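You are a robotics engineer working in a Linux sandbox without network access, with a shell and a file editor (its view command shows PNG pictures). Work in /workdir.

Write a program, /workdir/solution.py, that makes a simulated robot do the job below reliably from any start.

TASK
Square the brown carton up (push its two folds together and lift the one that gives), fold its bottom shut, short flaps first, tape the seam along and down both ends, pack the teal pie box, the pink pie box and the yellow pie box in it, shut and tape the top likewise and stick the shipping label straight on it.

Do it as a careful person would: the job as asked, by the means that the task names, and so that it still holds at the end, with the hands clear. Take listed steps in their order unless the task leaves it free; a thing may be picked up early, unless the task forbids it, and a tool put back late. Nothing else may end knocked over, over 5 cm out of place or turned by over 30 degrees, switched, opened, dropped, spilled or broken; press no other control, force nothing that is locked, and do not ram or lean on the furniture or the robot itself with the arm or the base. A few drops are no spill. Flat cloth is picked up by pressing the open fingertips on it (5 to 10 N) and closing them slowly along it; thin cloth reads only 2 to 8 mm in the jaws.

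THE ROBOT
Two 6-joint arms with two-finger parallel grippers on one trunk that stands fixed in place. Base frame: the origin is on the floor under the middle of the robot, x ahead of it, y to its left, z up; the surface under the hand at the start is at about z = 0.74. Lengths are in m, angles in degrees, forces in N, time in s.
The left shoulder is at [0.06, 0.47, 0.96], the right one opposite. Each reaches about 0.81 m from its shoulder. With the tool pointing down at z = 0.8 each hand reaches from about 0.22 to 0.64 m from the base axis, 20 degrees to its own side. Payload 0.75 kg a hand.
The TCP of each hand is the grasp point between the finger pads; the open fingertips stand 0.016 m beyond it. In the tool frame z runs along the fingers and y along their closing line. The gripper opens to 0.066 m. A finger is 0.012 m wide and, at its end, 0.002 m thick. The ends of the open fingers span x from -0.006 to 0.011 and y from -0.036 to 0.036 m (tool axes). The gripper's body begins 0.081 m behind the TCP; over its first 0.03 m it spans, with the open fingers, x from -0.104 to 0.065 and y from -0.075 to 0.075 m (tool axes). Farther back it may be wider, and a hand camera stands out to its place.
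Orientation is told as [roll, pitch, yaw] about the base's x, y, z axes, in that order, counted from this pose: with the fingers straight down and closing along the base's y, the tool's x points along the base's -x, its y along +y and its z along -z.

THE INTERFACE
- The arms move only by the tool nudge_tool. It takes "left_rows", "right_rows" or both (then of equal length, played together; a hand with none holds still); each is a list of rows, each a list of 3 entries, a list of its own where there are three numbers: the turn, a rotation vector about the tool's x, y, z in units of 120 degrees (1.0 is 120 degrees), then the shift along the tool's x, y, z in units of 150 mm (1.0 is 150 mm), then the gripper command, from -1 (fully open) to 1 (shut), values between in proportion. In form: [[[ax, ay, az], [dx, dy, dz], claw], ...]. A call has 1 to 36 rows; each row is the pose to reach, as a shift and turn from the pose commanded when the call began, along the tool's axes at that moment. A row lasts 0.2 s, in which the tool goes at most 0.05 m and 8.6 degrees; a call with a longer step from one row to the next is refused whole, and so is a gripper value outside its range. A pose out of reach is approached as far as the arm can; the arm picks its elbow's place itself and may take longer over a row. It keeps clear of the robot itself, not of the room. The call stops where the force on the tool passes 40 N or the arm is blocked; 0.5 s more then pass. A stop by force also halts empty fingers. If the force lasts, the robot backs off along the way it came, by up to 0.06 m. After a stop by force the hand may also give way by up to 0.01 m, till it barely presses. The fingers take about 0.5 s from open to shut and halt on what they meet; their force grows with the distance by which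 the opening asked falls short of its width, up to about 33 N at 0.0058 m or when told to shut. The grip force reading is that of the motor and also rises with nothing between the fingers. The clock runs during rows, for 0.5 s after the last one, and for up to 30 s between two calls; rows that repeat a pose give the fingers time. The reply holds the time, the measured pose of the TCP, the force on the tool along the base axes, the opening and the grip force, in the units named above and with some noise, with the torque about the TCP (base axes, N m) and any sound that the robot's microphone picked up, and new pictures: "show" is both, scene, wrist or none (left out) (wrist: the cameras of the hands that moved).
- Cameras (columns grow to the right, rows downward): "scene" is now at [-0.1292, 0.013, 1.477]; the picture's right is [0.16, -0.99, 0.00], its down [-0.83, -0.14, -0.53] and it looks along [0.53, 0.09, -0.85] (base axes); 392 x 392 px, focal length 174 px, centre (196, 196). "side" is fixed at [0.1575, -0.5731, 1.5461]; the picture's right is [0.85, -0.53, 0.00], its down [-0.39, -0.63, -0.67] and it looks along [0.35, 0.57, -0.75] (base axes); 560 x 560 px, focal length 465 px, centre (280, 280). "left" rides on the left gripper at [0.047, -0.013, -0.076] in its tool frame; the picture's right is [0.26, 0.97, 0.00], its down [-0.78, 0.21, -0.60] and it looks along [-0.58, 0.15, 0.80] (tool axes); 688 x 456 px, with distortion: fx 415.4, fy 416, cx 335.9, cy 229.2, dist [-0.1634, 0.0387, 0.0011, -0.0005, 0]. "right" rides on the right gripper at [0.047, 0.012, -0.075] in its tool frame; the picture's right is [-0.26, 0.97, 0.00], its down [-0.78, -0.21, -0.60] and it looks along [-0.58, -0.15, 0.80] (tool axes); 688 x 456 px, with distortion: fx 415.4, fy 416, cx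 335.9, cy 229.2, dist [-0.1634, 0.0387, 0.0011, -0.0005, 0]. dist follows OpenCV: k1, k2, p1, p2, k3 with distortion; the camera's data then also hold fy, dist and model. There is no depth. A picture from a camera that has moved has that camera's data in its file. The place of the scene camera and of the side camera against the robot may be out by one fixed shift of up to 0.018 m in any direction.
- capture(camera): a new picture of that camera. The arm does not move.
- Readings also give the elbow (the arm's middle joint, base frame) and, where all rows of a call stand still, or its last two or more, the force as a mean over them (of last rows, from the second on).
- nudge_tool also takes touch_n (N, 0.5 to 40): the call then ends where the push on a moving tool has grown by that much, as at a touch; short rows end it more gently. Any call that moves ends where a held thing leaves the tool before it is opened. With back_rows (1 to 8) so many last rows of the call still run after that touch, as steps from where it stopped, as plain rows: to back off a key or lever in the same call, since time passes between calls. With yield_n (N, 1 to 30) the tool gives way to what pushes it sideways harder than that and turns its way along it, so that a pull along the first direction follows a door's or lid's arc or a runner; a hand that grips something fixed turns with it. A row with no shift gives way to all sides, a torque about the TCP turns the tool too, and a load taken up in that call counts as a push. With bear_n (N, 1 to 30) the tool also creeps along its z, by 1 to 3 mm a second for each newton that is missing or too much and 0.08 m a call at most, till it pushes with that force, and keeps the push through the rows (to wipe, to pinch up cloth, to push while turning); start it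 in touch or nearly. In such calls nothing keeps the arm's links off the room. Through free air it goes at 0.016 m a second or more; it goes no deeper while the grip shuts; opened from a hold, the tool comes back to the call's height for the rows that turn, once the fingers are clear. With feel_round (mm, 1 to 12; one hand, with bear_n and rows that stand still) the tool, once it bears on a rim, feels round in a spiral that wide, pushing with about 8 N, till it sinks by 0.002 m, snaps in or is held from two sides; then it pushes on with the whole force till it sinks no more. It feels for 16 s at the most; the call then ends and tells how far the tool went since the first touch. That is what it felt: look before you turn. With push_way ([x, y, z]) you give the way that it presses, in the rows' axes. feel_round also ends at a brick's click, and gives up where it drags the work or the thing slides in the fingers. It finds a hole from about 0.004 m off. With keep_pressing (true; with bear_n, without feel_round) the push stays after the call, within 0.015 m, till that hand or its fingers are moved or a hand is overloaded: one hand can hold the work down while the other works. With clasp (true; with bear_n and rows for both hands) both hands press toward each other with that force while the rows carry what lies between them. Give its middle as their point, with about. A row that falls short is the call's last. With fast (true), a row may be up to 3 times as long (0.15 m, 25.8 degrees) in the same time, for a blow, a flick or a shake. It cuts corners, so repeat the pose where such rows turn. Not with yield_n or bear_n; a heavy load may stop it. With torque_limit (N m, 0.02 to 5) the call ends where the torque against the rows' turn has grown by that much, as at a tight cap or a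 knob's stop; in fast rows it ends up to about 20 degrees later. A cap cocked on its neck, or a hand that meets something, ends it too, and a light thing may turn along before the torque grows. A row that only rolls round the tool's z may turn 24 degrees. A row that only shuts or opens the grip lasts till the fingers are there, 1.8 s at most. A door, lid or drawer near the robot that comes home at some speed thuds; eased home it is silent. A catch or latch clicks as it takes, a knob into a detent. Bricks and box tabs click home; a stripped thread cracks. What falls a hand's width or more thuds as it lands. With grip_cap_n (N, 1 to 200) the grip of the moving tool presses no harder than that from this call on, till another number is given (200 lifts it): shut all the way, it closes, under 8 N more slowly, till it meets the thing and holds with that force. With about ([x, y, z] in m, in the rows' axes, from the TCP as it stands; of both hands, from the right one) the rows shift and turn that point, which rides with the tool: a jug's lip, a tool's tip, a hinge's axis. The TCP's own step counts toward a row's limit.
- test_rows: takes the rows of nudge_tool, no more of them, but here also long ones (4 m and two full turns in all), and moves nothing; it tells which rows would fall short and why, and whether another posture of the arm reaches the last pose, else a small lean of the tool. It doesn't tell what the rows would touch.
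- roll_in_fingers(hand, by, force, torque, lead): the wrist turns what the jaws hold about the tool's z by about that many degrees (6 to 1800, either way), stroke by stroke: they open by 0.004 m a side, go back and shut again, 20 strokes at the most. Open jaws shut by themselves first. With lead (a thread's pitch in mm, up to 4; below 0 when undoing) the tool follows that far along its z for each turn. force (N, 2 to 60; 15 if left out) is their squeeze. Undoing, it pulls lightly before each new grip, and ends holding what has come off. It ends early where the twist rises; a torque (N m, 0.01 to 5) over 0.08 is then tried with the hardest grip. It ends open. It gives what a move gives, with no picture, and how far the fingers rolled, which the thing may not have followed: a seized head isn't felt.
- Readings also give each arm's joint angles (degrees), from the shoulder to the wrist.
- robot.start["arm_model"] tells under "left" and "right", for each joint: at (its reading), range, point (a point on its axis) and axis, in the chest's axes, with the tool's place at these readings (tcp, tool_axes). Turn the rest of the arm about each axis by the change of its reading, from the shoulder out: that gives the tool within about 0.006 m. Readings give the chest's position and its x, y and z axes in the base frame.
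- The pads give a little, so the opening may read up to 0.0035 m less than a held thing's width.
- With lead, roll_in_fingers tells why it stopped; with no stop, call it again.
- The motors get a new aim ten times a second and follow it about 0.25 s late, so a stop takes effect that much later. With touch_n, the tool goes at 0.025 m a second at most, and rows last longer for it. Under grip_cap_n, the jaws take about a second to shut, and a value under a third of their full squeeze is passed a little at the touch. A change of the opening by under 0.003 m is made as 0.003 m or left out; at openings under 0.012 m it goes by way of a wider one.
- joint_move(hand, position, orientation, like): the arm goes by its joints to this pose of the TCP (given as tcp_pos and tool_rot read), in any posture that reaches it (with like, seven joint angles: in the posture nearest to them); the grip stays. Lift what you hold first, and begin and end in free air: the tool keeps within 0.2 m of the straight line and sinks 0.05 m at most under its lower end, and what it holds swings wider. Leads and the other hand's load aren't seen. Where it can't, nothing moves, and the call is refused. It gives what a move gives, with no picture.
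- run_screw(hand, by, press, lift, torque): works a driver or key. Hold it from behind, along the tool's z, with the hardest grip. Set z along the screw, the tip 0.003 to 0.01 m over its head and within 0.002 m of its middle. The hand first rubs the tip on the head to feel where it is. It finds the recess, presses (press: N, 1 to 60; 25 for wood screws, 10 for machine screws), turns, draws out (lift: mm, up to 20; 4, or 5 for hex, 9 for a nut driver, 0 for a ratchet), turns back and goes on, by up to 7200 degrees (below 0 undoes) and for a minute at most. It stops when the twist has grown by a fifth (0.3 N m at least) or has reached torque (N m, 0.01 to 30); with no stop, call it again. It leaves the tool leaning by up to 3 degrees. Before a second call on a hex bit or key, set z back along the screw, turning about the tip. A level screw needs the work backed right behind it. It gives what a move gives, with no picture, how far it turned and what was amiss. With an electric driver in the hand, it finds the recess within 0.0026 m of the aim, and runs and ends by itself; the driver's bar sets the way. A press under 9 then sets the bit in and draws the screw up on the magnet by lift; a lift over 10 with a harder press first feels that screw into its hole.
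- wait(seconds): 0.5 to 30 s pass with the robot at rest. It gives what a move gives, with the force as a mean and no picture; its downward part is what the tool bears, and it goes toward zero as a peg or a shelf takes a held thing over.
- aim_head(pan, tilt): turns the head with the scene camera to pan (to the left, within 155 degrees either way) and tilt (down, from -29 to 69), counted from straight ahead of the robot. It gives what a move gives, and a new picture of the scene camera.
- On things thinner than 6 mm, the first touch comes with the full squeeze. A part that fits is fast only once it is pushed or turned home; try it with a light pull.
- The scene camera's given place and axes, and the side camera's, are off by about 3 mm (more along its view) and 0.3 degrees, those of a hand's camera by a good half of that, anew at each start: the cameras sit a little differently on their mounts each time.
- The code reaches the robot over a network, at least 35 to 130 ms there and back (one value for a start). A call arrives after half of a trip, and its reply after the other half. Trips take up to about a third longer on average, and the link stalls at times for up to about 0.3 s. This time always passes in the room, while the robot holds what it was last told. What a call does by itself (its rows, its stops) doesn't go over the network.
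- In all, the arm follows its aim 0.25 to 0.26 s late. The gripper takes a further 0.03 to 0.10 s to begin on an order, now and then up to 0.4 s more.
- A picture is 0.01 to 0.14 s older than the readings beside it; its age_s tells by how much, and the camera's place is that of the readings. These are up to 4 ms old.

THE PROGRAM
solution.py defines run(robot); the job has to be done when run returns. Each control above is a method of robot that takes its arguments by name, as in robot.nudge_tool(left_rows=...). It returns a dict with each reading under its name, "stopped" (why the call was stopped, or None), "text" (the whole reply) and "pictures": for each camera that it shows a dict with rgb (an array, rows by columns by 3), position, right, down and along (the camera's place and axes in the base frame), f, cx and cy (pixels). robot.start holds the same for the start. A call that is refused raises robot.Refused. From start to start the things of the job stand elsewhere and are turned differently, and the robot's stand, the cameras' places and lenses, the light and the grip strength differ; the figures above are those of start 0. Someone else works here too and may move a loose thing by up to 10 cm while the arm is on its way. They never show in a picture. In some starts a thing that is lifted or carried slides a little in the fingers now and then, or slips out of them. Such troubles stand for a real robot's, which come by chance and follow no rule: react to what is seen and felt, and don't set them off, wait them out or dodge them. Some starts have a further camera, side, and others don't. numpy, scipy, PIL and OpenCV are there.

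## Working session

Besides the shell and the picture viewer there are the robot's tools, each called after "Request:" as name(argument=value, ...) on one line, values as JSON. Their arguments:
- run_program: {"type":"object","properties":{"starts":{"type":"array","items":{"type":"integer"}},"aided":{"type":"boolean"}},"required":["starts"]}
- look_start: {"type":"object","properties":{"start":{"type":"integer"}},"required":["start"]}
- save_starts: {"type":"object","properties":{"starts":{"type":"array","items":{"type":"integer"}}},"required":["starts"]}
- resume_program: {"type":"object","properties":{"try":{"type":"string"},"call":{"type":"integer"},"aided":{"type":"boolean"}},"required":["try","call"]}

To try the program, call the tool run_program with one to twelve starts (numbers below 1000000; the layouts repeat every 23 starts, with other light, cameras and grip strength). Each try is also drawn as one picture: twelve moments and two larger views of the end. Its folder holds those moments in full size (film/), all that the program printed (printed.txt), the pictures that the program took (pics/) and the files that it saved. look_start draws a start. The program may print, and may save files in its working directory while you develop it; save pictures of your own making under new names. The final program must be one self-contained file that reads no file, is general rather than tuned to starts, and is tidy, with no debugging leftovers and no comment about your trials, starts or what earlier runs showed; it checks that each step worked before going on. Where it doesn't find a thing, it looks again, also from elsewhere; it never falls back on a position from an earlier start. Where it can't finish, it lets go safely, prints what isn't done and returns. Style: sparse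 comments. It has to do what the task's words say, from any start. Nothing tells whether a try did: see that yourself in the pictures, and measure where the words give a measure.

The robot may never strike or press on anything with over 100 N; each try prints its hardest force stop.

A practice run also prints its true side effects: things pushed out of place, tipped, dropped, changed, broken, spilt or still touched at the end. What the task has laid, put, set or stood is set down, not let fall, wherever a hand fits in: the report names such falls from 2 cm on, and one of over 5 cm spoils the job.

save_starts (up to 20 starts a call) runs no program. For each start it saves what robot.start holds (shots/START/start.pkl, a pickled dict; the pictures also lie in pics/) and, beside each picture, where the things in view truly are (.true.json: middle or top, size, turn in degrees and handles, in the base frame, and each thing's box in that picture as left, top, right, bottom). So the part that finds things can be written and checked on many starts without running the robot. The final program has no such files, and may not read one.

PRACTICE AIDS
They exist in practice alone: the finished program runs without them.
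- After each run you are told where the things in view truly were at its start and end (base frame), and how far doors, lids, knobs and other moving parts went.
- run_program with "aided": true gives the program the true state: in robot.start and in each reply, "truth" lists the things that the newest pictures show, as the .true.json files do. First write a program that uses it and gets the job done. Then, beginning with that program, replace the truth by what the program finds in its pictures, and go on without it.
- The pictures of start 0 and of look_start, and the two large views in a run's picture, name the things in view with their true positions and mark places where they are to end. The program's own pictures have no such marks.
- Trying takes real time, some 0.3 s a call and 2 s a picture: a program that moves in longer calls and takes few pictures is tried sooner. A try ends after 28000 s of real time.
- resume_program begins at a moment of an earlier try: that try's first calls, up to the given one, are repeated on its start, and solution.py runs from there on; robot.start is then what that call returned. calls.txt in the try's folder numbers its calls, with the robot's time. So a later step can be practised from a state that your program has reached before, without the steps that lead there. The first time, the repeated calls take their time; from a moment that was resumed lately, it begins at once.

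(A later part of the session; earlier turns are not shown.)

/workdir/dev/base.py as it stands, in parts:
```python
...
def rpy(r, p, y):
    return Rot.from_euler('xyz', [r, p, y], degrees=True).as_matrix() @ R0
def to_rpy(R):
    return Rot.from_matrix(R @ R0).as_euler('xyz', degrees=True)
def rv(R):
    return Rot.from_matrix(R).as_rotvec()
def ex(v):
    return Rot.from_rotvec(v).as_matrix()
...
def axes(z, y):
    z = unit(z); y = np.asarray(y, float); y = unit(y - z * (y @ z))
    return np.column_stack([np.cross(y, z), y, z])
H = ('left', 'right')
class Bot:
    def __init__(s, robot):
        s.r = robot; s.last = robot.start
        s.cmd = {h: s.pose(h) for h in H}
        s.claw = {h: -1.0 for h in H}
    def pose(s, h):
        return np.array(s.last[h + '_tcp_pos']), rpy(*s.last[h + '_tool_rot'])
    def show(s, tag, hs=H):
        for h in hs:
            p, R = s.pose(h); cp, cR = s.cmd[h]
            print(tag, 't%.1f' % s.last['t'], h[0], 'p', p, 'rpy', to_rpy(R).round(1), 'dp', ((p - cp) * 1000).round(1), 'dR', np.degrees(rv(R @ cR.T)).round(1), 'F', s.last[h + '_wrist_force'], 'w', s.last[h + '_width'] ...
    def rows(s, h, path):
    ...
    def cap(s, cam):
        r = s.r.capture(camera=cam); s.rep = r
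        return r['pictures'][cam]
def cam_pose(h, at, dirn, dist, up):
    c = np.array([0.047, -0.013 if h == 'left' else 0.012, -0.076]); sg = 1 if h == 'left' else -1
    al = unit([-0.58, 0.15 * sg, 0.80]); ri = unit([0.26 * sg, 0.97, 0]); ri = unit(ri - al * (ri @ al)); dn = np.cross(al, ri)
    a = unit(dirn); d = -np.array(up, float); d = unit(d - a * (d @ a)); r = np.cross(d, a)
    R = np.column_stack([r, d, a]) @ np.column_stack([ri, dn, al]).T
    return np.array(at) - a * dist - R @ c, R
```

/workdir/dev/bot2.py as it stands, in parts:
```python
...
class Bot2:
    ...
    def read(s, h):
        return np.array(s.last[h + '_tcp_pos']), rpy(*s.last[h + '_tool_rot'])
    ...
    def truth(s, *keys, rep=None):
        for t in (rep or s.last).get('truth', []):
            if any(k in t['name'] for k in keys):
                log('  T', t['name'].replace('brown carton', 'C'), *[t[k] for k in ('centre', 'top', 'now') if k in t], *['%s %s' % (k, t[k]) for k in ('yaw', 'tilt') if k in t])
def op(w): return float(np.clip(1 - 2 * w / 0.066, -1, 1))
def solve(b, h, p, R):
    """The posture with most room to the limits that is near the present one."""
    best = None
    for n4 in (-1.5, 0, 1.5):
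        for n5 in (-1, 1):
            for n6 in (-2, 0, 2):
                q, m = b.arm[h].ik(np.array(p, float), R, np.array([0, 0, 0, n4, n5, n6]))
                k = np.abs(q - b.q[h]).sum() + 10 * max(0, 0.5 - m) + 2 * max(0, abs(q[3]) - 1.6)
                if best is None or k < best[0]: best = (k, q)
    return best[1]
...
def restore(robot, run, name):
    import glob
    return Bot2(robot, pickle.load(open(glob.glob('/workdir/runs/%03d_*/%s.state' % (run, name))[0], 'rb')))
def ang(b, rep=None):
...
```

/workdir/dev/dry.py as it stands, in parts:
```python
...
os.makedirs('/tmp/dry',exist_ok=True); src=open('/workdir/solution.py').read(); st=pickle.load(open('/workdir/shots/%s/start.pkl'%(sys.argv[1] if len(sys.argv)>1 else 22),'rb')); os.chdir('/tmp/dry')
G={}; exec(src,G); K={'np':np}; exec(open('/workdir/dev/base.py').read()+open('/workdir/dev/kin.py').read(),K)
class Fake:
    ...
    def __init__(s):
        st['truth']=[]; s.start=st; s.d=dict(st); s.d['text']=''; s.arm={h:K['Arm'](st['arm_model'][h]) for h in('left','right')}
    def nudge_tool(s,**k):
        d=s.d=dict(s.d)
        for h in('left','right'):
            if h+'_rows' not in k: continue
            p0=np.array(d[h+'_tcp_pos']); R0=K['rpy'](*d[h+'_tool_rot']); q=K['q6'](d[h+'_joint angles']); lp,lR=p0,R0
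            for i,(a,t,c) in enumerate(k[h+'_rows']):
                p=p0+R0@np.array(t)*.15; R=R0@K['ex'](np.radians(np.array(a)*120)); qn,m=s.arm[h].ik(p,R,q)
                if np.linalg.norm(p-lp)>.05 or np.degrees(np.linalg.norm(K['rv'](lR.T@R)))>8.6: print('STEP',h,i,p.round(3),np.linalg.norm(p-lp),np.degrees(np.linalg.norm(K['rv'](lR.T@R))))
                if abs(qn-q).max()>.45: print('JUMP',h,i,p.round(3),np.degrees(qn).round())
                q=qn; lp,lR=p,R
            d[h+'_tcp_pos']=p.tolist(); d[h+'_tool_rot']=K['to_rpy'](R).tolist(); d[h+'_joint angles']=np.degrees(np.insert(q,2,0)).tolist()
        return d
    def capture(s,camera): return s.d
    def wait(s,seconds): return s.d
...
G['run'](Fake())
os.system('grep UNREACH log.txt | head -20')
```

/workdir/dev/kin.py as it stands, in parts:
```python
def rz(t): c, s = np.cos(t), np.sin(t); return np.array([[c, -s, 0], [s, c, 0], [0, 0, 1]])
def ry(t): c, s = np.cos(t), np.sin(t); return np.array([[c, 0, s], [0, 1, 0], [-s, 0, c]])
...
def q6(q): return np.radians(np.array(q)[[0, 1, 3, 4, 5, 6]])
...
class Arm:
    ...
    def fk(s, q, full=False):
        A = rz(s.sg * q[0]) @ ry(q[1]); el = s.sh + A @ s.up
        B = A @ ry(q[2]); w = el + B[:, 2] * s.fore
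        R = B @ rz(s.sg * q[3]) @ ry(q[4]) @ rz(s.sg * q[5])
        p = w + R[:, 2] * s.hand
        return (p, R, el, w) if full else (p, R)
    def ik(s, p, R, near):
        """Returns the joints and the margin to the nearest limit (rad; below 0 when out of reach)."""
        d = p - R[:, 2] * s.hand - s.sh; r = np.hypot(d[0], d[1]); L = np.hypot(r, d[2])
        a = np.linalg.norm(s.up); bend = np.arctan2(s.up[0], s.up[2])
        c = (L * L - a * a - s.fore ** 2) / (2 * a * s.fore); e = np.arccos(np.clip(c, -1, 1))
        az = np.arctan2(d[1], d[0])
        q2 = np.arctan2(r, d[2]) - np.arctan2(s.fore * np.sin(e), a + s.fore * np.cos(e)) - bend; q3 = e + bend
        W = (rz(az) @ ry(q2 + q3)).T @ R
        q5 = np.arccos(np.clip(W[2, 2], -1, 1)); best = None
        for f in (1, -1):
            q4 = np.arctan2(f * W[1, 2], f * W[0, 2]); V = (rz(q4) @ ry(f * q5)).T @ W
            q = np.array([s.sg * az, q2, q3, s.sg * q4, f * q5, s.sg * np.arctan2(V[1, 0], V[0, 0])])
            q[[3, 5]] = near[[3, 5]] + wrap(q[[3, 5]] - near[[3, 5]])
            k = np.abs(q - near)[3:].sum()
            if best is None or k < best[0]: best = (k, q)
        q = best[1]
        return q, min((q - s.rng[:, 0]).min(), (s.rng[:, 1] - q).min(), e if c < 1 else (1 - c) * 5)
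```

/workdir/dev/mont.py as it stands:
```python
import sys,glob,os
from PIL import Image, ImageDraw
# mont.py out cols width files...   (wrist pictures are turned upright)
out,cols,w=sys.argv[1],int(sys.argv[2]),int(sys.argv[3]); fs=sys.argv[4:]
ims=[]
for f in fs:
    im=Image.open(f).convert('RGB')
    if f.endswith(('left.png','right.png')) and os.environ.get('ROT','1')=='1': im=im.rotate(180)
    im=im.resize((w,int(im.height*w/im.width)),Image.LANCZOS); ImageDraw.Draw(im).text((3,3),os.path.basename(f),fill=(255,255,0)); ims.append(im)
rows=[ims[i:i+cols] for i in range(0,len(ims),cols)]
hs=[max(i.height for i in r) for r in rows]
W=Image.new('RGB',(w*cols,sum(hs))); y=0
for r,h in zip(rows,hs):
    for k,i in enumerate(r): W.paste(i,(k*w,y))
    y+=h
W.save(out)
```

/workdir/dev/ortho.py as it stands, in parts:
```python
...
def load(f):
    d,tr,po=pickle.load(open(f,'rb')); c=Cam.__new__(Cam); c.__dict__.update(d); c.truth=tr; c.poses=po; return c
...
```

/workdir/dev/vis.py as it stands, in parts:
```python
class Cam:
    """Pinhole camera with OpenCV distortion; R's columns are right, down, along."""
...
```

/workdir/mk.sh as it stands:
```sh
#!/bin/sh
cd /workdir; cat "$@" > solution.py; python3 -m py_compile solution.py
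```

```bash
cd /workdir
cat > dev/bot3.py <<'E'
LOG = open('log.txt', 'w')
def log(*a):
    print(*a, file=LOG, flush=True)
DQ = {'left': [-0.39, -0.03, -0.22, -0.22, 1.79, 1.26], 'right': [0.57, 0.32, -0.4, -1.32, 0.01, -2.37]}
CM = {'left': [-2.7, 1.4, 0.3], 'right': [-1.8, -0.2, 0]}
STIFF = np.array([50, 143, 166, 30, 37, 20.0])
DEAD = np.radians([0.15, 0.8, 0.6, 0.3, 0.4, 0.25])
Z = np.array([0, 0, 1.0])
O3 = np.zeros(3)
def op(w): return float(np.clip(1 - 2 * w / 0.066, -1, 1))
class Hand:
    def __init__(s, name, start):
        s.name = name; s.arm = Arm(start['arm_model'][name])
        s.dq = np.radians(DQ[name]); s.mount = np.array(CM[name]) / 1000
        s.note(start); s.q = s.qm + s.dq; s.cmd = s.raw
        s.way = np.zeros(6); s.bias = np.zeros(6); s.w = 0.066; s.F = O3; s.load = 0.0; s.load_at = O3
    def note(s, r):
        n = s.name; s.raw = np.array(r[n + '_tcp_pos']), rpy(*r[n + '_tool_rot'])
        s.qm = s.arm.ik(*s.raw, q6(r[n + '_joint angles']))[0] if abs(r[n + '_joint angles'][5]) > 15 else q6(r[n + '_joint angles'])
        s.p, s.R = s.arm.fk(s.qm + s.dq); s.width = r[n + '_width']; s.force = np.array(r[n + '_wrist_force']); s.grip = r[n + '_grasp_force']
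    @property
    def aim(s): return s.arm.fk(s.q)
    def give(s, q, F):
        p, R, el, w = s.arm.fk(q, True); ax, at = s.arm.joints(q)
        def tq(pt, f, n): return np.where(np.arange(6) < n, (np.cross(pt - at, f) * ax).sum(1), 0)
        g = 0.42 * 9.81 * Z
        t = tq(s.arm.sh + 0.88 * (el - s.arm.sh), 0.79 * g, 2) + tq(el + 0.62 * (w - el), 0.74 * g, 3) + tq(w + 0.45 * (p - w), 0.54 * g, 6)
        return (t + tq(p, F, 6) + tq(p + R @ s.load_at, s.load * Z, 6)) / STIFF
class Bot:
    n = 0
    def __init__(s, robot, state=None):
        s.r = robot; s.last = robot.start
        if state: s.__dict__.update(state)
        else: s.h = {h: Hand(h, robot.start) for h in H}
        s.L, s.R = s.h['left'], s.h['right']; s.note(robot.start); s.n -= 1
    def note(s, r):
        s.last = r; s.n += 1
        for h in s.h.values(): h.note(r)
        return r
    def jmove(s, name, p, R):
        h = s.h[name]; q = solve(h, p, R); h.way = np.sign(q - h.q); h.bias = np.zeros(6); h.F = O3
        qc = q - h.dq + h.give(q, O3) + 0.85 * DEAD * h.way; cp, cR = h.arm.fk(qc)
        s.note(s.r.joint_move(hand=name, position=cp.tolist(), orientation=to_rpy(cR).tolist(), like=np.insert(np.degrees(qc), 2, 0).tolist()))
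        h.q = q; h.cmd = (cp, cR)
    def play(s, paths, **kw):
        """paths: for each hand a list of (position, rotation, opening, force) or (joints, opening, force)."""
        n = max(len(p) for p in paths.values()); Q = {}
        for name, path in paths.items():
            h = s.h[name]; Q[name] = [np.r_[h.arm.ik(*h.cmd, h.q)[0], h.w]]
            for it in path + path[-1:] * (n - len(path)):
                if len(it) == 4:
                    q, m = h.arm.ik(it[0], it[1], h.q)
                    if m < 0: log('UNREACH', name, it[0].round(3), to_rpy(it[1]).round(), round(m, 3), np.degrees(q).round())
                else: q = it[0]
                h.way = np.clip(h.way + (q - h.q) / 0.002, -1, 1); h.q, h.w, h.F = q, it[-2], np.array(it[-1], float)
                Q[name].append(np.r_[q - h.dq + h.give(q, h.F) + 0.85 * DEAD * h.way + h.bias, h.w])
        rows = []
        for i in range(n):
            k = 1
            while True:
                P = {a: [(*s.h[a].arm.fk(v[:6]), Q[a][i + 1][6]) for v in np.linspace(Q[a][i], Q[a][i + 1], k + 1)] for a in Q}
                if all(np.linalg.norm(u[0] - v[0]) < 0.048 and np.linalg.norm(rv(u[1].T @ v[1])) < 0.145 for p in P.values() for u, v in zip(p, p[1:])) and all(abs(Q[a][i + 1] - Q[a][i]).max() < 0.25 * k for a in Q): break
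                k += 1
            if k > 3: log('JUMP', i, k, [np.degrees(Q[a][i + 1][:6]).round() for a in Q])
            rows += [{a: P[a][j] for a in Q} for j in range(1, k + 1)]
        for i in range(0, len(rows), 36):
            part = rows[i:i + 36]; args = {}
            for a in Q:
                cp, cR = s.h[a].cmd
                args[a + '_rows'] = [[(np.degrees(rv(cR.T @ r[a][1])) / 120).tolist(), (cR.T @ (r[a][0] - cp) / 0.15).tolist(), op(r[a][2])] for r in part]
                s.h[a].cmd = part[-1][a][:2]
            r = s.note(s.r.nudge_tool(**args, **kw))
            extra = [l for l in r['text'].split('\n') if l and not l.startswith(('left', 'right', 'chest', 'head', 't:', 'pictures'))]
            if extra: log('TEXT', extra)
            if r['stopped']:
                log('STOP', r['stopped'])
                for a in Q:
                    h = s.h[a]; h.q = h.qm + h.dq; h.cmd = h.arm.fk(h.qm + h.give(h.q, O3)); h.way = h.way * 0; h.bias = h.bias * 0
                return False
        return True
    def go(s, step=0.035, turn=7, hold=0, kw={}, **t):
        """Straight lines; each target is a dict with any of p, R, w, F."""
        n = 1; T = {}
        for a, v in t.items():
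            h = s.h[a]; cp, cR = h.aim
            p = np.array(v.get('p', cp), float) + v.get('by', O3); R = v.get('R', cR)
            T[a] = (cp, cR, p, rv(cR.T @ R), v.get('w', h.w), h.F, np.array(v.get('F', h.F), float))
            n = max(n, int(np.ceil(np.linalg.norm(p - cp) / step)), int(np.ceil(np.degrees(np.linalg.norm(T[a][3])) / turn)), int(np.ceil(np.linalg.norm(T[a][6] - h.F) / 2)))
        ks = list(np.arange(1, n + 1) / n) + [1] * hold
        return s.play({a: [(cp + (p - cp) * k, cR @ ex(w * k), c, f0 + (f1 - f0) * k) for k in ks] for a, (cp, cR, p, w, c, f0, f1) in T.items()}, **kw)
    def jgo(s, **t):
        Q = {a: solve(s.h[a], v['p'], v['R']) for a, v in t.items()}
        n = max(int(np.ceil(abs(Q[a] - s.h[a].q).max() / 0.1)) for a in t) + 1
        return s.play({a: [(q, v.get('w', s.h[a].w), O3) for q in np.linspace(s.h[a].q, Q[a], n + 1)[1:]] for a, v in t.items()})
    def settle(s, *names, tol=0.0015, tries=3):
        for _ in range(tries):
            todo = [a for a in names if np.linalg.norm(s.h[a].p - s.h[a].aim[0]) > tol]
            if not todo: break
            for a in todo:
                h = s.h[a]; e = h.q - h.dq - h.qm; big = abs(e) > 0.0015
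                h.bias = h.bias + e * big; h.way = np.where(big, np.sign(e), h.way)
            s.play({a: [(s.h[a].q, s.h[a].w, s.h[a].F)] for a in todo})
    def wait(s, t): s.note(s.r.wait(seconds=t))
    def cap(s, cam, tag=None):
        r = s.note(s.r.capture(camera=cam)); c = Cam(r['pictures'][cam])
        if cam in H:
            h = s.h[cam]; D = h.R @ h.raw[1].T; c.p = h.p + D @ (c.p - h.raw[0]) + h.R @ h.mount; c.R = D @ c.R
        if tag:
            pickle.dump((c.__dict__, r.get('truth'), {a: (h.p, h.R) for a, h in s.h.items()}), open('%s.pkl' % tag, 'wb'))
        return c
    def show(s, tag, hs=H, q=False):
        for a in hs:
            h = s.h[a]; cp, cR = h.aim
            log(tag, 'c%d' % s.n, a[0], 'p', h.p.round(3), 'dp', ((h.p - cp) * 1000).round(1), 'dq', np.degrees(h.qm + h.dq - h.q).round(1), 'F', h.force.round(), 'w', h.width, *(('q', np.degrees(h.qm).round().astype(int)) if q else ()))
    def truth(s, *keys):
        for t in s.last.get('truth', []):
            if any(k in t['name'] for k in keys):
                log('  T', t['name'].replace('brown carton', 'C'), *[t[k] for k in ('centre', 'top', 'now') if k in t], *['%s %s' % (k, t[k]) for k in ('yaw', 'tilt') if k in t])
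def solve(h, p, R):
    """The posture with most room to the limits that is near the present one."""
    best = None
    for n4 in (-1.5, 0, 1.5):
        for n5 in (-1, 1):
            for n6 in (-2, 0, 2):
                q, m = h.arm.ik(np.array(p, float), R, np.array([0, 0, 0, n4, n5, n6]))
                k = np.abs(q - h.q).sum() + 10 * max(0, 0.5 - m) + 2 * max(0, abs(q[3]) - 1.6)
                if best is None or k < best[0]: best = (k, q, m)
    if best[2] < 0: log('UNREACH', h.name, p, to_rpy(R).round(), best[2])
    return best[1]
def keep(b, name):
    log('KEEP', name, 'call', b.n)
    pickle.dump({'n': b.n, 'h': {a: {k: v for k, v in h.__dict__.items() if k != 'arm'} for a, h in b.h.items()}}, open(name + '.state', 'wb'))
def restore(robot, run, name):
    import glob
    st = pickle.load(open(glob.glob('/workdir/runs/%03d_*/%s.state' % (run, name))[0], 'rb')); am = pickle.load(open('/workdir/shots/22/start.pkl', 'rb'))['arm_model']
    for a, d in st['h'].items():
        h = st['h'][a] = Hand.__new__(Hand); h.__dict__.update(d); h.arm = Arm(am[a])
    return Bot(robot, st)
def ang(b, tag=''):
    T = {t['name'].replace('brown carton', '').strip(): t for t in b.last.get('truth', [])}
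    s = ' '.join('%s=%.0f' % (''.join(w[0] for w in k.split()), t['now']) for k, t in sorted(T.items()) if 'now' in t)
    c = T.get('')
    log('   ', tag, s, *((c['centre'], c['yaw'], c['tilt']) if c else ()))
    return T
def tip(p, R, y=0.0, x=0.0, **k):
    return dict(p=np.array(p, float) - R @ [x, y, 0.017], R=R, **k)
def hd(a): return np.array([np.cos(np.radians(a)), np.sin(np.radians(a)), 0])
E
python3 - <<'E'
import re
s=open('/workdir/dev/base.py').read()
a=s.index('class Bot:'); c=s.index('def cam_pose')
open('/workdir/dev/base.py','w').write(s[:a]+s[c:])
s=open('/workdir/dev/kin.py').read()
s=s.replace("    def ik(s, p, R, near):",'''    def joints(s, q):
        _, R, el, w = s.fk(q, True); A = rz(s.sg * q[0]); C = A @ ry(q[1] + q[2]) @ rz(s.sg * q[3])
        return np.array([s.sg * A[:, 2], A[:, 1], A[:, 1], s.sg * C[:, 2], C[:, 1], s.sg * R[:, 2]]), np.array([s.sh, s.sh, el, w, w, w])
    def ik(s, p, R, near):''')
open('/workdir/dev/kin.py','w').write(s)
s=open('/workdir/dev/dry.py').read()
s=s.replace("    def capture(","""    def joint_move(s,hand,position,orientation,like):
        d=s.d=dict(s.d); d[hand+'_tcp_pos']=position; d[hand+'_tool_rot']=orientation; d[hand+'_joint angles']=like; return d
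    def capture(""").replace("grep UNREACH","grep -E \"UNREACH|JUMP\"")
open('/workdir/dev/dry.py','w').write(s)
E
cat > x.sh <<'E'
#!/bin/sh
cd /workdir; ./mk.sh dev/base.py dev/kin.py dev/vis.py dev/bot3.py "$@"; python3 dev/dry.py 2>&1 | tail -20
E
cat > lg.sh <<'E'
#!/bin/sh
# lg.sh [RUN] : compact log (latest run by default)
d=$(ls -d /workdir/runs/${1:-}* | tail -1); echo $d
sed 's/  */ /g; s/\[ /[/g; s/\. / /g; s/\.]/]/g' $d/log.txt | cut -c1-${2:-200}
E
cat > dev/e7.py <<'E'
def run(robot):
    b = Bot(robot)
    t=np.radians(30); RL=axes([0,-np.sin(t),-np.cos(t)],[1,0,0]); RR=axes([0,np.sin(t),-np.cos(t)],[0,1,0])
    w=0.05
    b.jmove('left',[0.465,0.10,0.86],RL); b.jmove('right',[0.465,-0.36,0.86],RR); b.show('jm')
    b.go(left=tip([0.465,0.055,0.76],RL), right=tip([0.465,-0.335,0.76],RR,-w/2,w=w)); b.show('over'); b.settle(*H); b.show('settled')
    b.go(left=tip([0.465,0.053,0.742],RL), right=tip([0.465,-0.335,0.741],RR,-w/2),step=0.01); b.show('down')
    b.go(left=tip([0.465,0.046,0.742],RL), right=tip([0.465,-0.316,0.741],RR,-w/2),step=0.004); b.show('in'); b.cap('side'); ang(b)
    keep(b,'in')
    for F in (5,10,15,20,25,30):
        if not b.go(left=dict(F=[0,-F,0]),right=dict(F=[0,F,0]),hold=2): break
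        b.show('F%d'%F); T=ang(b)
        if T['left wall']['now']>8: break
    b.cap('side'); b.cap('left'); b.cap('right')
E
./x.sh dev/e7.py
```

```text
Traceback (most recent call last):
  File "/workdir/dev/dry.py", line 27, in <module>
    G['run'](Fake())
    ~~~~~~~~^^^^^^^^
  File "<string>", line 246, in run
KeyError: 'left wall'
```

Request:
run_program(starts=[22], aided=true)

```text
start 22: the program crashed; ended at 10 s after 9 calls; force stops 0; side effects: order carton right is still touched; picture: runs/012_start22/film.png
truly, at the start (base frame, m): brown carton middle [0.465, -0.065, 0.742], turned -90.0 degrees; pie box middle [0.43, 0.125, 0.762], turned 0.0 degrees; brown carton inside top [0.42, -0.065, 0.818], turned -90.0 degrees; pie box middle [0.43, 0.205, 0.762], turned 0.0 degrees; pie box middle [0.43, 0.285, 0.762], turned 0.0 degrees; shipping label middle [0.62, 0.16, 0.815], turned -90.0 degrees; order tray middle [0.43, 0.205, 0.745], turned -90.0 degrees; brown carton left bottom flap middle [0.38, -0.035, 0.748], turned to 0.0 degrees (shut 90.0, open 0.0); brown carton front bottom flap middle [0.376, -0.065, 0.742], turned to 0.0 degrees (shut 90.0, open 0.0); brown carton back bottom flap middle [0.376, -0.215, 0.751], turned to 0.0 degrees (shut 90.0, open 0.0); brown carton left wall middle [0.465, -0.035, 0.748], turned to 2.0 degrees (shut 90.0, open 0.0); brown carton right bottom flap middle [0.38, -0.245, 0.744], turned to -0.0 degrees (shut 90.0, open 0.0); brown carton back wall middle [0.465, -0.215, 0.751], turned to 178.0 degrees (shut 90.0, open 0.0); brown carton right wall middle [0.465, -0.245, 0.744], turned to 2.0 degrees (shut 90.0, open 0.0); label feeder middle [0.646, 0.16, 0.777],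 turned -90.0 degrees; brown carton left top flap middle [0.55, -0.035, 0.748], turned to 0.0 degrees (shut 90.0, open 0.0)
truly, at the end (base frame, m): brown carton middle [0.465, -0.062, 0.742], turned -90.0 degrees; pie box middle [0.43, 0.125, 0.762], turned 0.0 degrees; brown carton inside top [0.421, -0.062, 0.818], turned -90.0 degrees; pie box middle [0.43, 0.205, 0.762], turned 0.0 degrees; pie box middle [0.43, 0.285, 0.762], turned 0.0 degrees; shipping label middle [0.62, 0.16, 0.815], turned -90.0 degrees; brown carton right wall middle [0.465, -0.242, 0.744], turned to 2.0 degrees (shut 90.0, open 0.0); brown carton left wall middle [0.465, -0.032, 0.748], turned to 2.0 degrees (shut 90.0, open 0.0); brown carton back wall middle [0.465, -0.212, 0.751], turned to 178.0 degrees (shut 90.0, open 0.0); brown carton right top flap middle [0.55, -0.242, 0.744], turned to -0.0 degrees (shut 90.0, open 0.0); brown carton right bottom flap middle [0.38, -0.242, 0.744], turned to -0.0 degrees (shut 90.0, open 0.0); brown carton left top flap middle [0.55, -0.032, 0.748], turned to 0.0 degrees (shut 90.0, open 0.0); brown carton left bottom flap middle [0.38, -0.032, 0.748], turned to 0.0 degrees (shut 90.0, open 0.0); brown carton back top flap middle [0.553, -0.212, 0.751], turned to 0.0 degrees (shut 90.0, open 0.0); brown carton back bottom flap middle [0.376, -0.212, 0.751], turned to 0.0 degrees (shut 90.0, open 0.0); brown carton front top flap middle [0.554, -0.062, 0.742], turned to 0.0 degrees (shut 90.0, open 0.0)
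truly, parts that move: brown carton left bottom flap turns from 90 (shut) to 0 (open) degrees: 0 at the start, 0 to 0 on the way, 0 at the end; brown carton front bottom flap turns from 90 (shut) to 0 (open) degrees: 0 at the start, 0 to 0 on the way, 0 at the end; brown carton back bottom flap turns from 90 (shut) to 0 (open) degrees: 0 at the start, 0 to 0 on the way, 0 at the end; brown carton left wall turns from 90 (shut) to 0 (open) degrees: 2 at the start, 2 to 2 on the way, 2 at the end; brown carton right bottom flap turns from 90 (shut) to 0 (open) degrees: -0 at the start, -0 to -0 on the way, -0 at the end; brown carton back wall turns from 90 (shut) to 0 (open) degrees: 178 at the start, 178 to 178 on the way, 178 at the end; brown carton right wall turns from 90 (shut) to 0 (open) degrees: 2 at the start, 2 to 2 on the way, 2 at the end; brown carton left top flap turns from 90 (shut) to 0 (open) degrees: 0 at the start, 0 to 0 on the way, 0 at the end
Traceback (most recent call last):
  File "solution.py", line 241, in run
    b.go(left=tip([0.465,0.046,0.742],RL), right=tip([0.465,-0.316,0.741],RR,-w/2),step=0.004); b.show('in'); b.cap('side'); ang(b)
                                                                                                              ~~~~~^^^^^^^^
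  File "solution.py", line 191, in cap
    r = s.note(s.r.capture(camera=cam)); c = Cam(r['pictures'][cam])
  File "solution.py", line 124, in note
    for h in s.h.values(): h.note(r)
                           ~~~~~~^^^
  File "solution.py", line 104, in note
    n = s.name; s.raw = np.array(r[n + '_tcp_pos']), rpy(*r[n + '_tool_rot'])
                                 ~^^^^^^^^^^^^^^^^
KeyError: 'left_tcp_pos'
```

```bash
cd /workdir; ./lg.sh; d=$(ls -d runs/012*); python3 dev/mont.py /tmp/m.png 2 560 $(ls $d/pics/0[0-9][1-9]*.png $d/pics/0[1-9]0*.png 2>/dev/null| sort)
```

```text
/workdir/runs/012_start22
jm c2 l p [0.466 0.1 0.861] dp [0.9 -0.3 1 ] dq [-0 -0.1 0.1 0.3 -0.3 -0.2] F [-7 6 2] w 0.0661
jm c2 r p [0.465 -0.361 0.86 ] dp [-0.3 -0.8 -0.2] dq [-0.1 0.1 -0 -0.1 0.2 0.2] F [1 -0 4] w 0.0661
over c3 l p [0.466 0.062 0.777] dp [0.7 -1.1 2.4] dq [0 -0.2 0 0.2 -0.2 0 ] F [-8 5 4] w 0.0661
over c3 r p [0.464 -0.324 0.789] dp [-1.4 -1.7 1.7] dq [-0.1 -0.5 0.4 -0.4 0 0.2] F [-3 -1 3] w 0.0499
settled c6 l p [0.464 0.064 0.774] dp [-0.8 0.3 -0.7] dq [0 0.2 -0.4 -0.7 0.6 -0.1] F [-4 4 3] w 0.0661
settled c6 r p [0.463 -0.321 0.786] dp [-1.6 0.5 -1.5] dq [0.1 0.2 0 -0.1 0.2 0.1] F [5 -0 -4] w 0.0499
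down c7 l p [0.467 0.062 0.76 ] dp [1.7 0.6 3.5] dq [-0.2 -0.3 -0.2 0 0.5 -0 ] F [-9 8 7] w 0.0655
down c7 r p [0.463 -0.321 0.767] dp [-2.2 0.6 -1.4] dq [0.1 0.1 0.2 -0.1 0 0.2] F [-6 -1 4] w 0.0499
in c8 l p [0.469 0.06 0.76 ] dp [4.3 5.4 3.5] dq [-0.8 -0.4 0.1 -0 0.6 -0.1] F [-11 10 9] w 0.0655
in c8 r p [0.466 -0.302 0.769] dp [1.3 0.5 1.1] dq [-0.1 -0 -0.1 0.5 0 -0.2] F [-6 -2 3] w 0.0499
```

View /tmp/m.png

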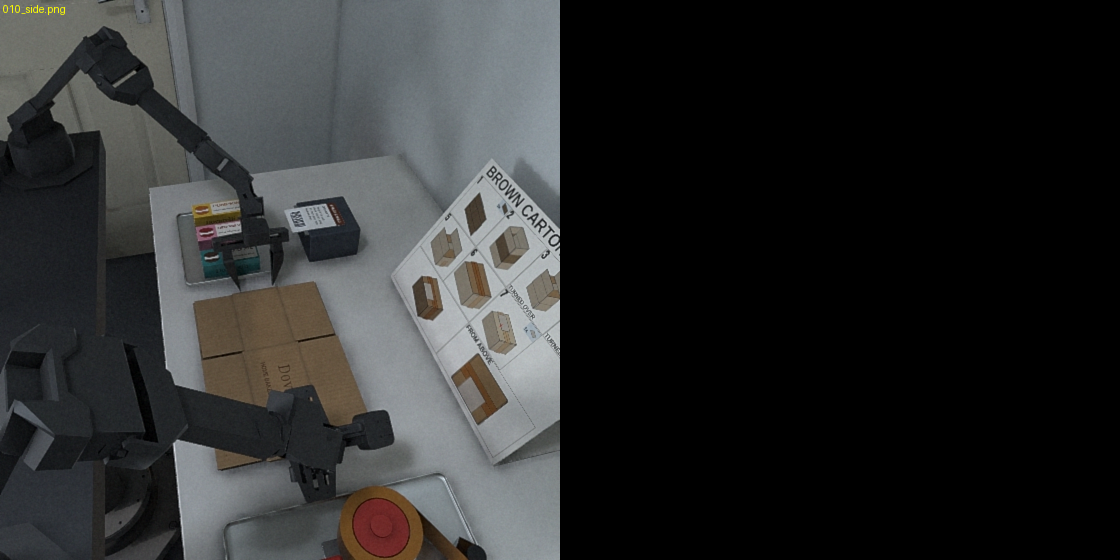

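```bash
cd /workdir; python3 - <<'E'
s=open('dev/bot3.py').read()
s=s.replace("r = s.note(s.r.capture(camera=cam)); c = Cam(r['pictures'][cam])","r = s.last = s.r.capture(camera=cam); s.n += 1; c = Cam(r['pictures'][cam])")
open('dev/bot3.py','w').write(s)
E
cat > pic.sh <<'E'
#!/bin/sh
# pic.sh cols width [pattern] : montage of the latest run's own pictures
d=$(ls -d /workdir/runs/${RUN:-}* | tail -1)
python3 /workdir/dev/mont.py /tmp/m.png $1 $2 $(ls $d/pics/*.png | grep -v '/000_' | grep -E "${3:-.}" | sort)
E
chmod +x pic.sh; ./x.sh dev/e7.py >/dev/null
```

```text
(no output)
```

Request:
run_program(starts=[22], aided=true)

```text
start 22: the program ran to its end; ended at 16 s after 15 calls; force stops 0; side effects: order carton right is still touched; order carton left is still touched; picture: runs/013_start22/film.png
truly, at the start (base frame, m): brown carton middle [0.465, -0.065, 0.742], turned -90.0 degrees; pie box middle [0.43, 0.125, 0.762], turned 0.0 degrees; brown carton inside top [0.42, -0.065, 0.818], turned -90.0 degrees; pie box middle [0.43, 0.205, 0.762], turned 0.0 degrees; pie box middle [0.43, 0.285, 0.762], turned 0.0 degrees; shipping label middle [0.62, 0.16, 0.815], turned -90.0 degrees; order tray middle [0.43, 0.205, 0.745], turned -90.0 degrees; brown carton left bottom flap middle [0.38, -0.035, 0.748], turned to 0.0 degrees (shut 90.0, open 0.0); brown carton front bottom flap middle [0.376, -0.065, 0.742], turned to 0.0 degrees (shut 90.0, open 0.0); brown carton back bottom flap middle [0.376, -0.215, 0.751], turned to 0.0 degrees (shut 90.0, open 0.0); brown carton left wall middle [0.465, -0.035, 0.748], turned to 2.0 degrees (shut 90.0, open 0.0); brown carton right bottom flap middle [0.38, -0.245, 0.744],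 turned to -0.0 degrees (shut 90.0, open 0.0); brown carton back wall middle [0.465, -0.215, 0.751], turned to 178.0 degrees (shut 90.0, open 0.0); brown carton right wall middle [0.465, -0.245, 0.744], turned to 2.0 degrees (shut 90.0, open 0.0); label feeder middle [0.646, 0.16, 0.777], turned -90.0 degrees; brown carton left top flap middle [0.55, -0.035, 0.748], turned to 0.0 degrees (shut 90.0, open 0.0)
truly, at the end (base frame, m): brown carton middle [0.465, -0.06, 0.742], turned -90.0 degrees; pie box middle [0.43, 0.125, 0.762], turned 0.0 degrees; brown carton inside top [0.421, -0.06, 0.819], turned -90.0 degrees; pie box middle [0.43, 0.205, 0.762], turned 0.0 degrees; pie box middle [0.43, 0.285, 0.762], turned 0.0 degrees; shipping label middle [0.62, 0.16, 0.815], turned -90.0 degrees; brown carton right wall middle [0.466, -0.24, 0.745], turned to 2.0 degrees (shut 90.0, open 0.0); brown carton left wall middle [0.465, -0.03, 0.748], turned to 2.0 degrees (shut 90.0, open 0.0); brown carton back wall middle [0.466, -0.21, 0.752], turned to 178.0 degrees (shut 90.0, open 0.0); brown carton right top flap middle [0.551, -0.24, 0.745], turned to -0.0 degrees (shut 90.0, open 0.0); brown carton right bottom flap middle [0.381, -0.24, 0.745], turned to -0.0 degrees (shut 90.0, open 0.0); brown carton left top flap middle [0.55, -0.03, 0.748], turned to 0.0 degrees (shut 90.0, open 0.0); brown carton left bottom flap middle [0.381, -0.03, 0.748], turned to 0.0 degrees (shut 90.0, open 0.0); brown carton back top flap middle [0.554, -0.21, 0.752], turned to 0.0 degrees (shut 90.0, open 0.0); brown carton back bottom flap middle [0.377, -0.21, 0.752], turned to 0.0 degrees (shut 90.0, open 0.0); brown carton front top flap middle [0.554, -0.06, 0.742], turned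 to 0.0 degrees (shut 90.0, open 0.0)
truly, parts that move: brown carton left bottom flap turns from 90 (shut) to 0 (open) degrees: 0 at the start, 0 to 0 on the way, 0 at the end; brown carton front bottom flap turns from 90 (shut) to 0 (open) degrees: 0 at the start, 0 to 0 on the way, 0 at the end; brown carton back bottom flap turns from 90 (shut) to 0 (open) degrees: 0 at the start, 0 to 0 on the way, 0 at the end; brown carton left wall turns from 90 (shut) to 0 (open) degrees: 2 at the start, 2 to 2 on the way, 2 at the end; brown carton right bottom flap turns from 90 (shut) to 0 (open) degrees: -0 at the start, -0 to -0 on the way, -0 at the end; brown carton back wall turns from 90 (shut) to 0 (open) degrees: 178 at the start, 178 to 178 on the way, 178 at the end; brown carton right wall turns from 90 (shut) to 0 (open) degrees: 2 at the start, 2 to 2 on the way, 2 at the end; brown carton left top flap turns from 90 (shut) to 0 (open) degrees: 0 at the start, 0 to 0 on the way, 0 at the end
```

```bash
cd /workdir; ./lg.sh | tail -n +10; ./pic.sh 2 560
```

```text
in c8 l p [0.47 0.06 0.76] dp [5.2 5.9 3.4] dq [-0.8 -0.5 0.3 0.1 0.2 0.1] F [-11 11 9] w 0.0655
in c8 r p [0.466 -0.303 0.769] dp [1.3 0.1 1.1] dq [-0.1 -0 -0.1 0.5 0.1 0.2] F [-6 -2 2] w 0.0499
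 bbf=0 btf=0 bw=178 fbf=0 ftf=0 lbf=0 ltf=0 lw=2 rbf=-0 [0.465, -0.062, 0.742] -90.0 0
KEEP in call 9
F5 c10 l p [0.47 0.058 0.76 ] dp [5.2 3.7 3.4] dq [-0.6 -0.3 -0.2 -0.4 0.3 0.3] F [-8 14 6] w 0.0661
F5 c10 r p [0.467 -0.299 0.77 ] dp [1.8 3.4 1.7] dq [0.2 0 -0.3 0.7 0.1 0.1] F [-6 -9 2] w 0.051
 bbf=0 btf=0 bw=178 fbf=0 ftf=0 lbf=0 ltf=0 lw=2 rbf=-0 [0.465, -0.06, 0.742] -90.0 0
F10 c11 l p [0.471 0.055 0.763] dp [5.7 0.5 5.9] dq [-0.4 -0.2 -0.7 -0.1 0.5 -1.2] F [-3 20 7] w 0.0661
F10 c11 r p [0.467 -0.299 0.77 ] dp [2 3.7 2.2] dq [0.2 0.1 -0.5 0.6 0.4 -0 ] F [-5 -16 2] w 0.0522
 bbf=0 btf=0 bw=178 fbf=0 ftf=0 lbf=0 ltf=0 lw=2 rbf=-0 [0.465, -0.06, 0.742] -90.0 0
TEXT ['stops so far: 1', 'stopped in row 5 (left hand): the arm was blocked (hand on something outside); the commanded pose is now the measured one']
STOP stopped in row 5 (left hand): the arm was blocked (hand on something outside); the commanded pose is now the measured one
```

View /tmp/m.png

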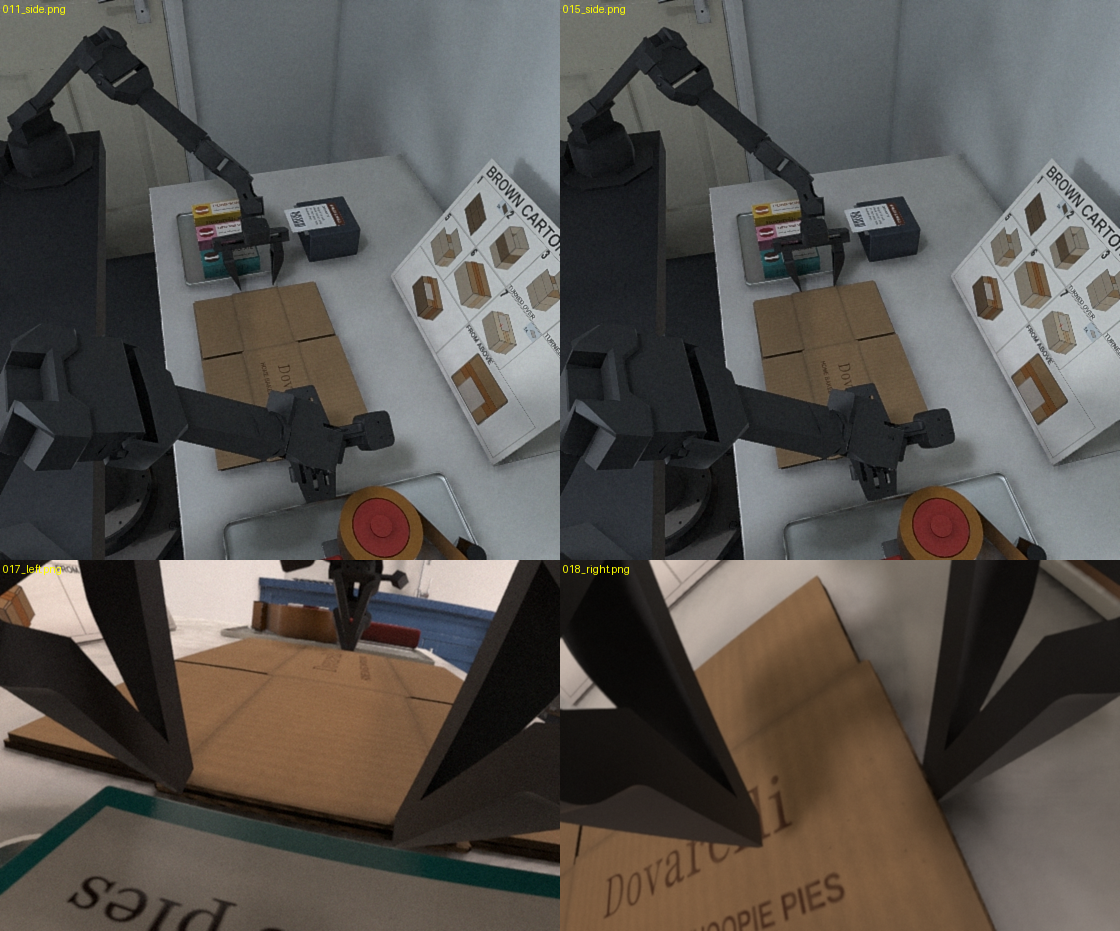

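```bash
cd /workdir
cat > dev/e8.py <<'E'
def lean(t,sg=1):
    t=np.radians(t); return axes([0,np.sin(t),-np.cos(t)],[sg,0,0])
def run(robot):
    b = Bot(robot)
    RL=lean(-28); X=0.465
    b.jmove('left',[X,0.10,0.86],RL); b.jmove('right',[X,-0.36,0.86],lean(30,1))
    def R(el,d,t,F):
        e=np.radians(el); u=np.array([0,-np.cos(e),np.sin(e)]); r=lean(t,1)
        return (np.array([X,0.042,0.7437])+u*d-r@[0.009,0,0.010], r, 0.066, -F*u)
    b.go(left=tip([X,0.055,0.76],RL), right=dict(p=R(1,0.375,30,0)[0]+[0,0,0.02],R=lean(30)))
    b.go(left=tip([X,0.053,0.745],RL), right=dict(p=R(0.6,0.375,30,0)[0]),step=0.01); b.show('down',q=True)
    b.go(left=tip([X,0.046,0.745],RL), right=dict(p=R(0.6,0.36,30,0)[0]),step=0.004); b.show('in'); b.cap('side'); b.cap('right'); ang(b)
    b.go(left=dict(F=[0,-7,0]),right=dict(F=[0,7,0]),hold=2); b.show('F7'); b.cap('side'); ang(b)
    keep(b,'in')
    for a,c in ((0.6,10),(10,20),(20,30)):
        b.play({'right':[R(e,0.36,30-e*1.2,7) for e in np.linspace(a,c,6)]}); b.show('el%d'%c); ang(b)
    b.cap('side'); ang(b); keep(b,'el30')
    for F in (10,13,16,19,22):
        b.go(left=dict(F=[0,-min(10,F*.7),0]),right=dict(F=R(30,0,0,F)[3]),hold=2); b.show('F%d'%F); T=ang(b)
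        if b.last['stopped'] or T.get('left wall',{'now':0})['now']>8: break
    b.cap('side'); ang(b); keep(b,'open')
E
./x.sh dev/e8.py
```

```text
(no output)
```

Request:
run_program(starts=[22], aided=true)

```text
start 22: the program ran to its end; ended at 20 s after 17 calls; force stops 0; side effects: none; picture: runs/014_start22/film.png
truly, at the start (base frame, m): brown carton middle [0.465, -0.065, 0.742], turned -90.0 degrees; pie box middle [0.43, 0.125, 0.762], turned 0.0 degrees; brown carton inside top [0.42, -0.065, 0.818], turned -90.0 degrees; pie box middle [0.43, 0.205, 0.762], turned 0.0 degrees; pie box middle [0.43, 0.285, 0.762], turned 0.0 degrees; shipping label middle [0.62, 0.16, 0.815], turned -90.0 degrees; order tray middle [0.43, 0.205, 0.745], turned -90.0 degrees; brown carton left bottom flap middle [0.38, -0.035, 0.748], turned to 0.0 degrees (shut 90.0, open 0.0); brown carton front bottom flap middle [0.376, -0.065, 0.742], turned to 0.0 degrees (shut 90.0, open 0.0); brown carton back bottom flap middle [0.376, -0.215, 0.751], turned to 0.0 degrees (shut 90.0, open 0.0); brown carton left wall middle [0.465, -0.035, 0.748], turned to 2.0 degrees (shut 90.0, open 0.0); brown carton right bottom flap middle [0.38, -0.245, 0.744], turned to -0.0 degrees (shut 90.0, open 0.0); brown carton back wall middle [0.465, -0.215, 0.751], turned to 178.0 degrees (shut 90.0, open 0.0); brown carton right wall middle [0.465, -0.245, 0.744], turned to 2.0 degrees (shut 90.0, open 0.0); label feeder middle [0.646, 0.16, 0.777], turned -90.0 degrees; brown carton left top flap middle [0.55, -0.035, 0.748], turned to 0.0 degrees (shut 90.0, open 0.0)
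truly, at the end (base frame, m): brown carton middle [0.465, -0.054, 0.79], turned -91.0 degrees; pie box middle [0.43, 0.125, 0.762], turned 0.0 degrees; brown carton inside top [0.421, -0.018, 0.858], turned -91.0 degrees; pie box middle [0.43, 0.205, 0.762], turned 0.0 degrees; pie box middle [0.43, 0.285, 0.762], turned 0.0 degrees; shipping label middle [0.62, 0.16, 0.815], turned -90.0 degrees; brown carton left wall middle [0.466, -0.024, 0.782], turned to 2.0 degrees (shut 90.0, open 0.0); brown carton right wall middle [0.464, -0.213, 0.875], turned to 2.0 degrees (shut 90.0, open 0.0); brown carton left bottom flap middle [0.381, -0.024, 0.782], turned to 0.0 degrees (shut 90.0, open 0.0); brown carton left top flap middle [0.55, -0.025, 0.782], turned to 0.0 degrees (shut 90.0, open 0.0); brown carton back wall middle [0.464, -0.183, 0.867], turned to 178.0 degrees (shut 90.0, open 0.0); brown carton right top flap middle [0.549, -0.213, 0.875], turned to -0.0 degrees (shut 90.0, open 0.0); brown carton right bottom flap middle [0.379, -0.212, 0.875], turned to -0.0 degrees (shut 90.0, open 0.0); brown carton front bottom flap middle [0.376, -0.053, 0.79], turned to 0.0 degrees (shut 90.0, open 0.0); brown carton back top flap middle [0.553, -0.184, 0.867], turned to 0.0 degrees (shut 90.0, open 0.0); brown carton back bottom flap middle [0.375, -0.182, 0.867], turned to 0.0 degrees (shut 90.0, open 0.0)
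truly, parts that move: brown carton left bottom flap turns from 90 (shut) to 0 (open) degrees: 0 at the start, 0 to 0 on the way, 0 at the end; brown carton front bottom flap turns from 90 (shut) to 0 (open) degrees: 0 at the start, 0 to 0 on the way, 0 at the end; brown carton back bottom flap turns from 90 (shut) to 0 (open) degrees: 0 at the start, 0 to 0 on the way, 0 at the end; brown carton left wall turns from 90 (shut) to 0 (open) degrees: 2 at the start, 2 to 2.1 on the way, 2 at the end; brown carton right bottom flap turns from 90 (shut) to 0 (open) degrees: -0 at the start, -0 to -0 on the way, -0 at the end; brown carton back wall turns from 90 (shut) to 0 (open) degrees: 178 at the start, 178 to 178 on the way, 178 at the end; brown carton right wall turns from 90 (shut) to 0 (open) degrees: 2 at the start, 2 to 2 on the way, 2 at the end; brown carton left top flap turns from 90 (shut) to 0 (open) degrees: 0 at the start, 0 to 0 on the way, 0 at the end
```

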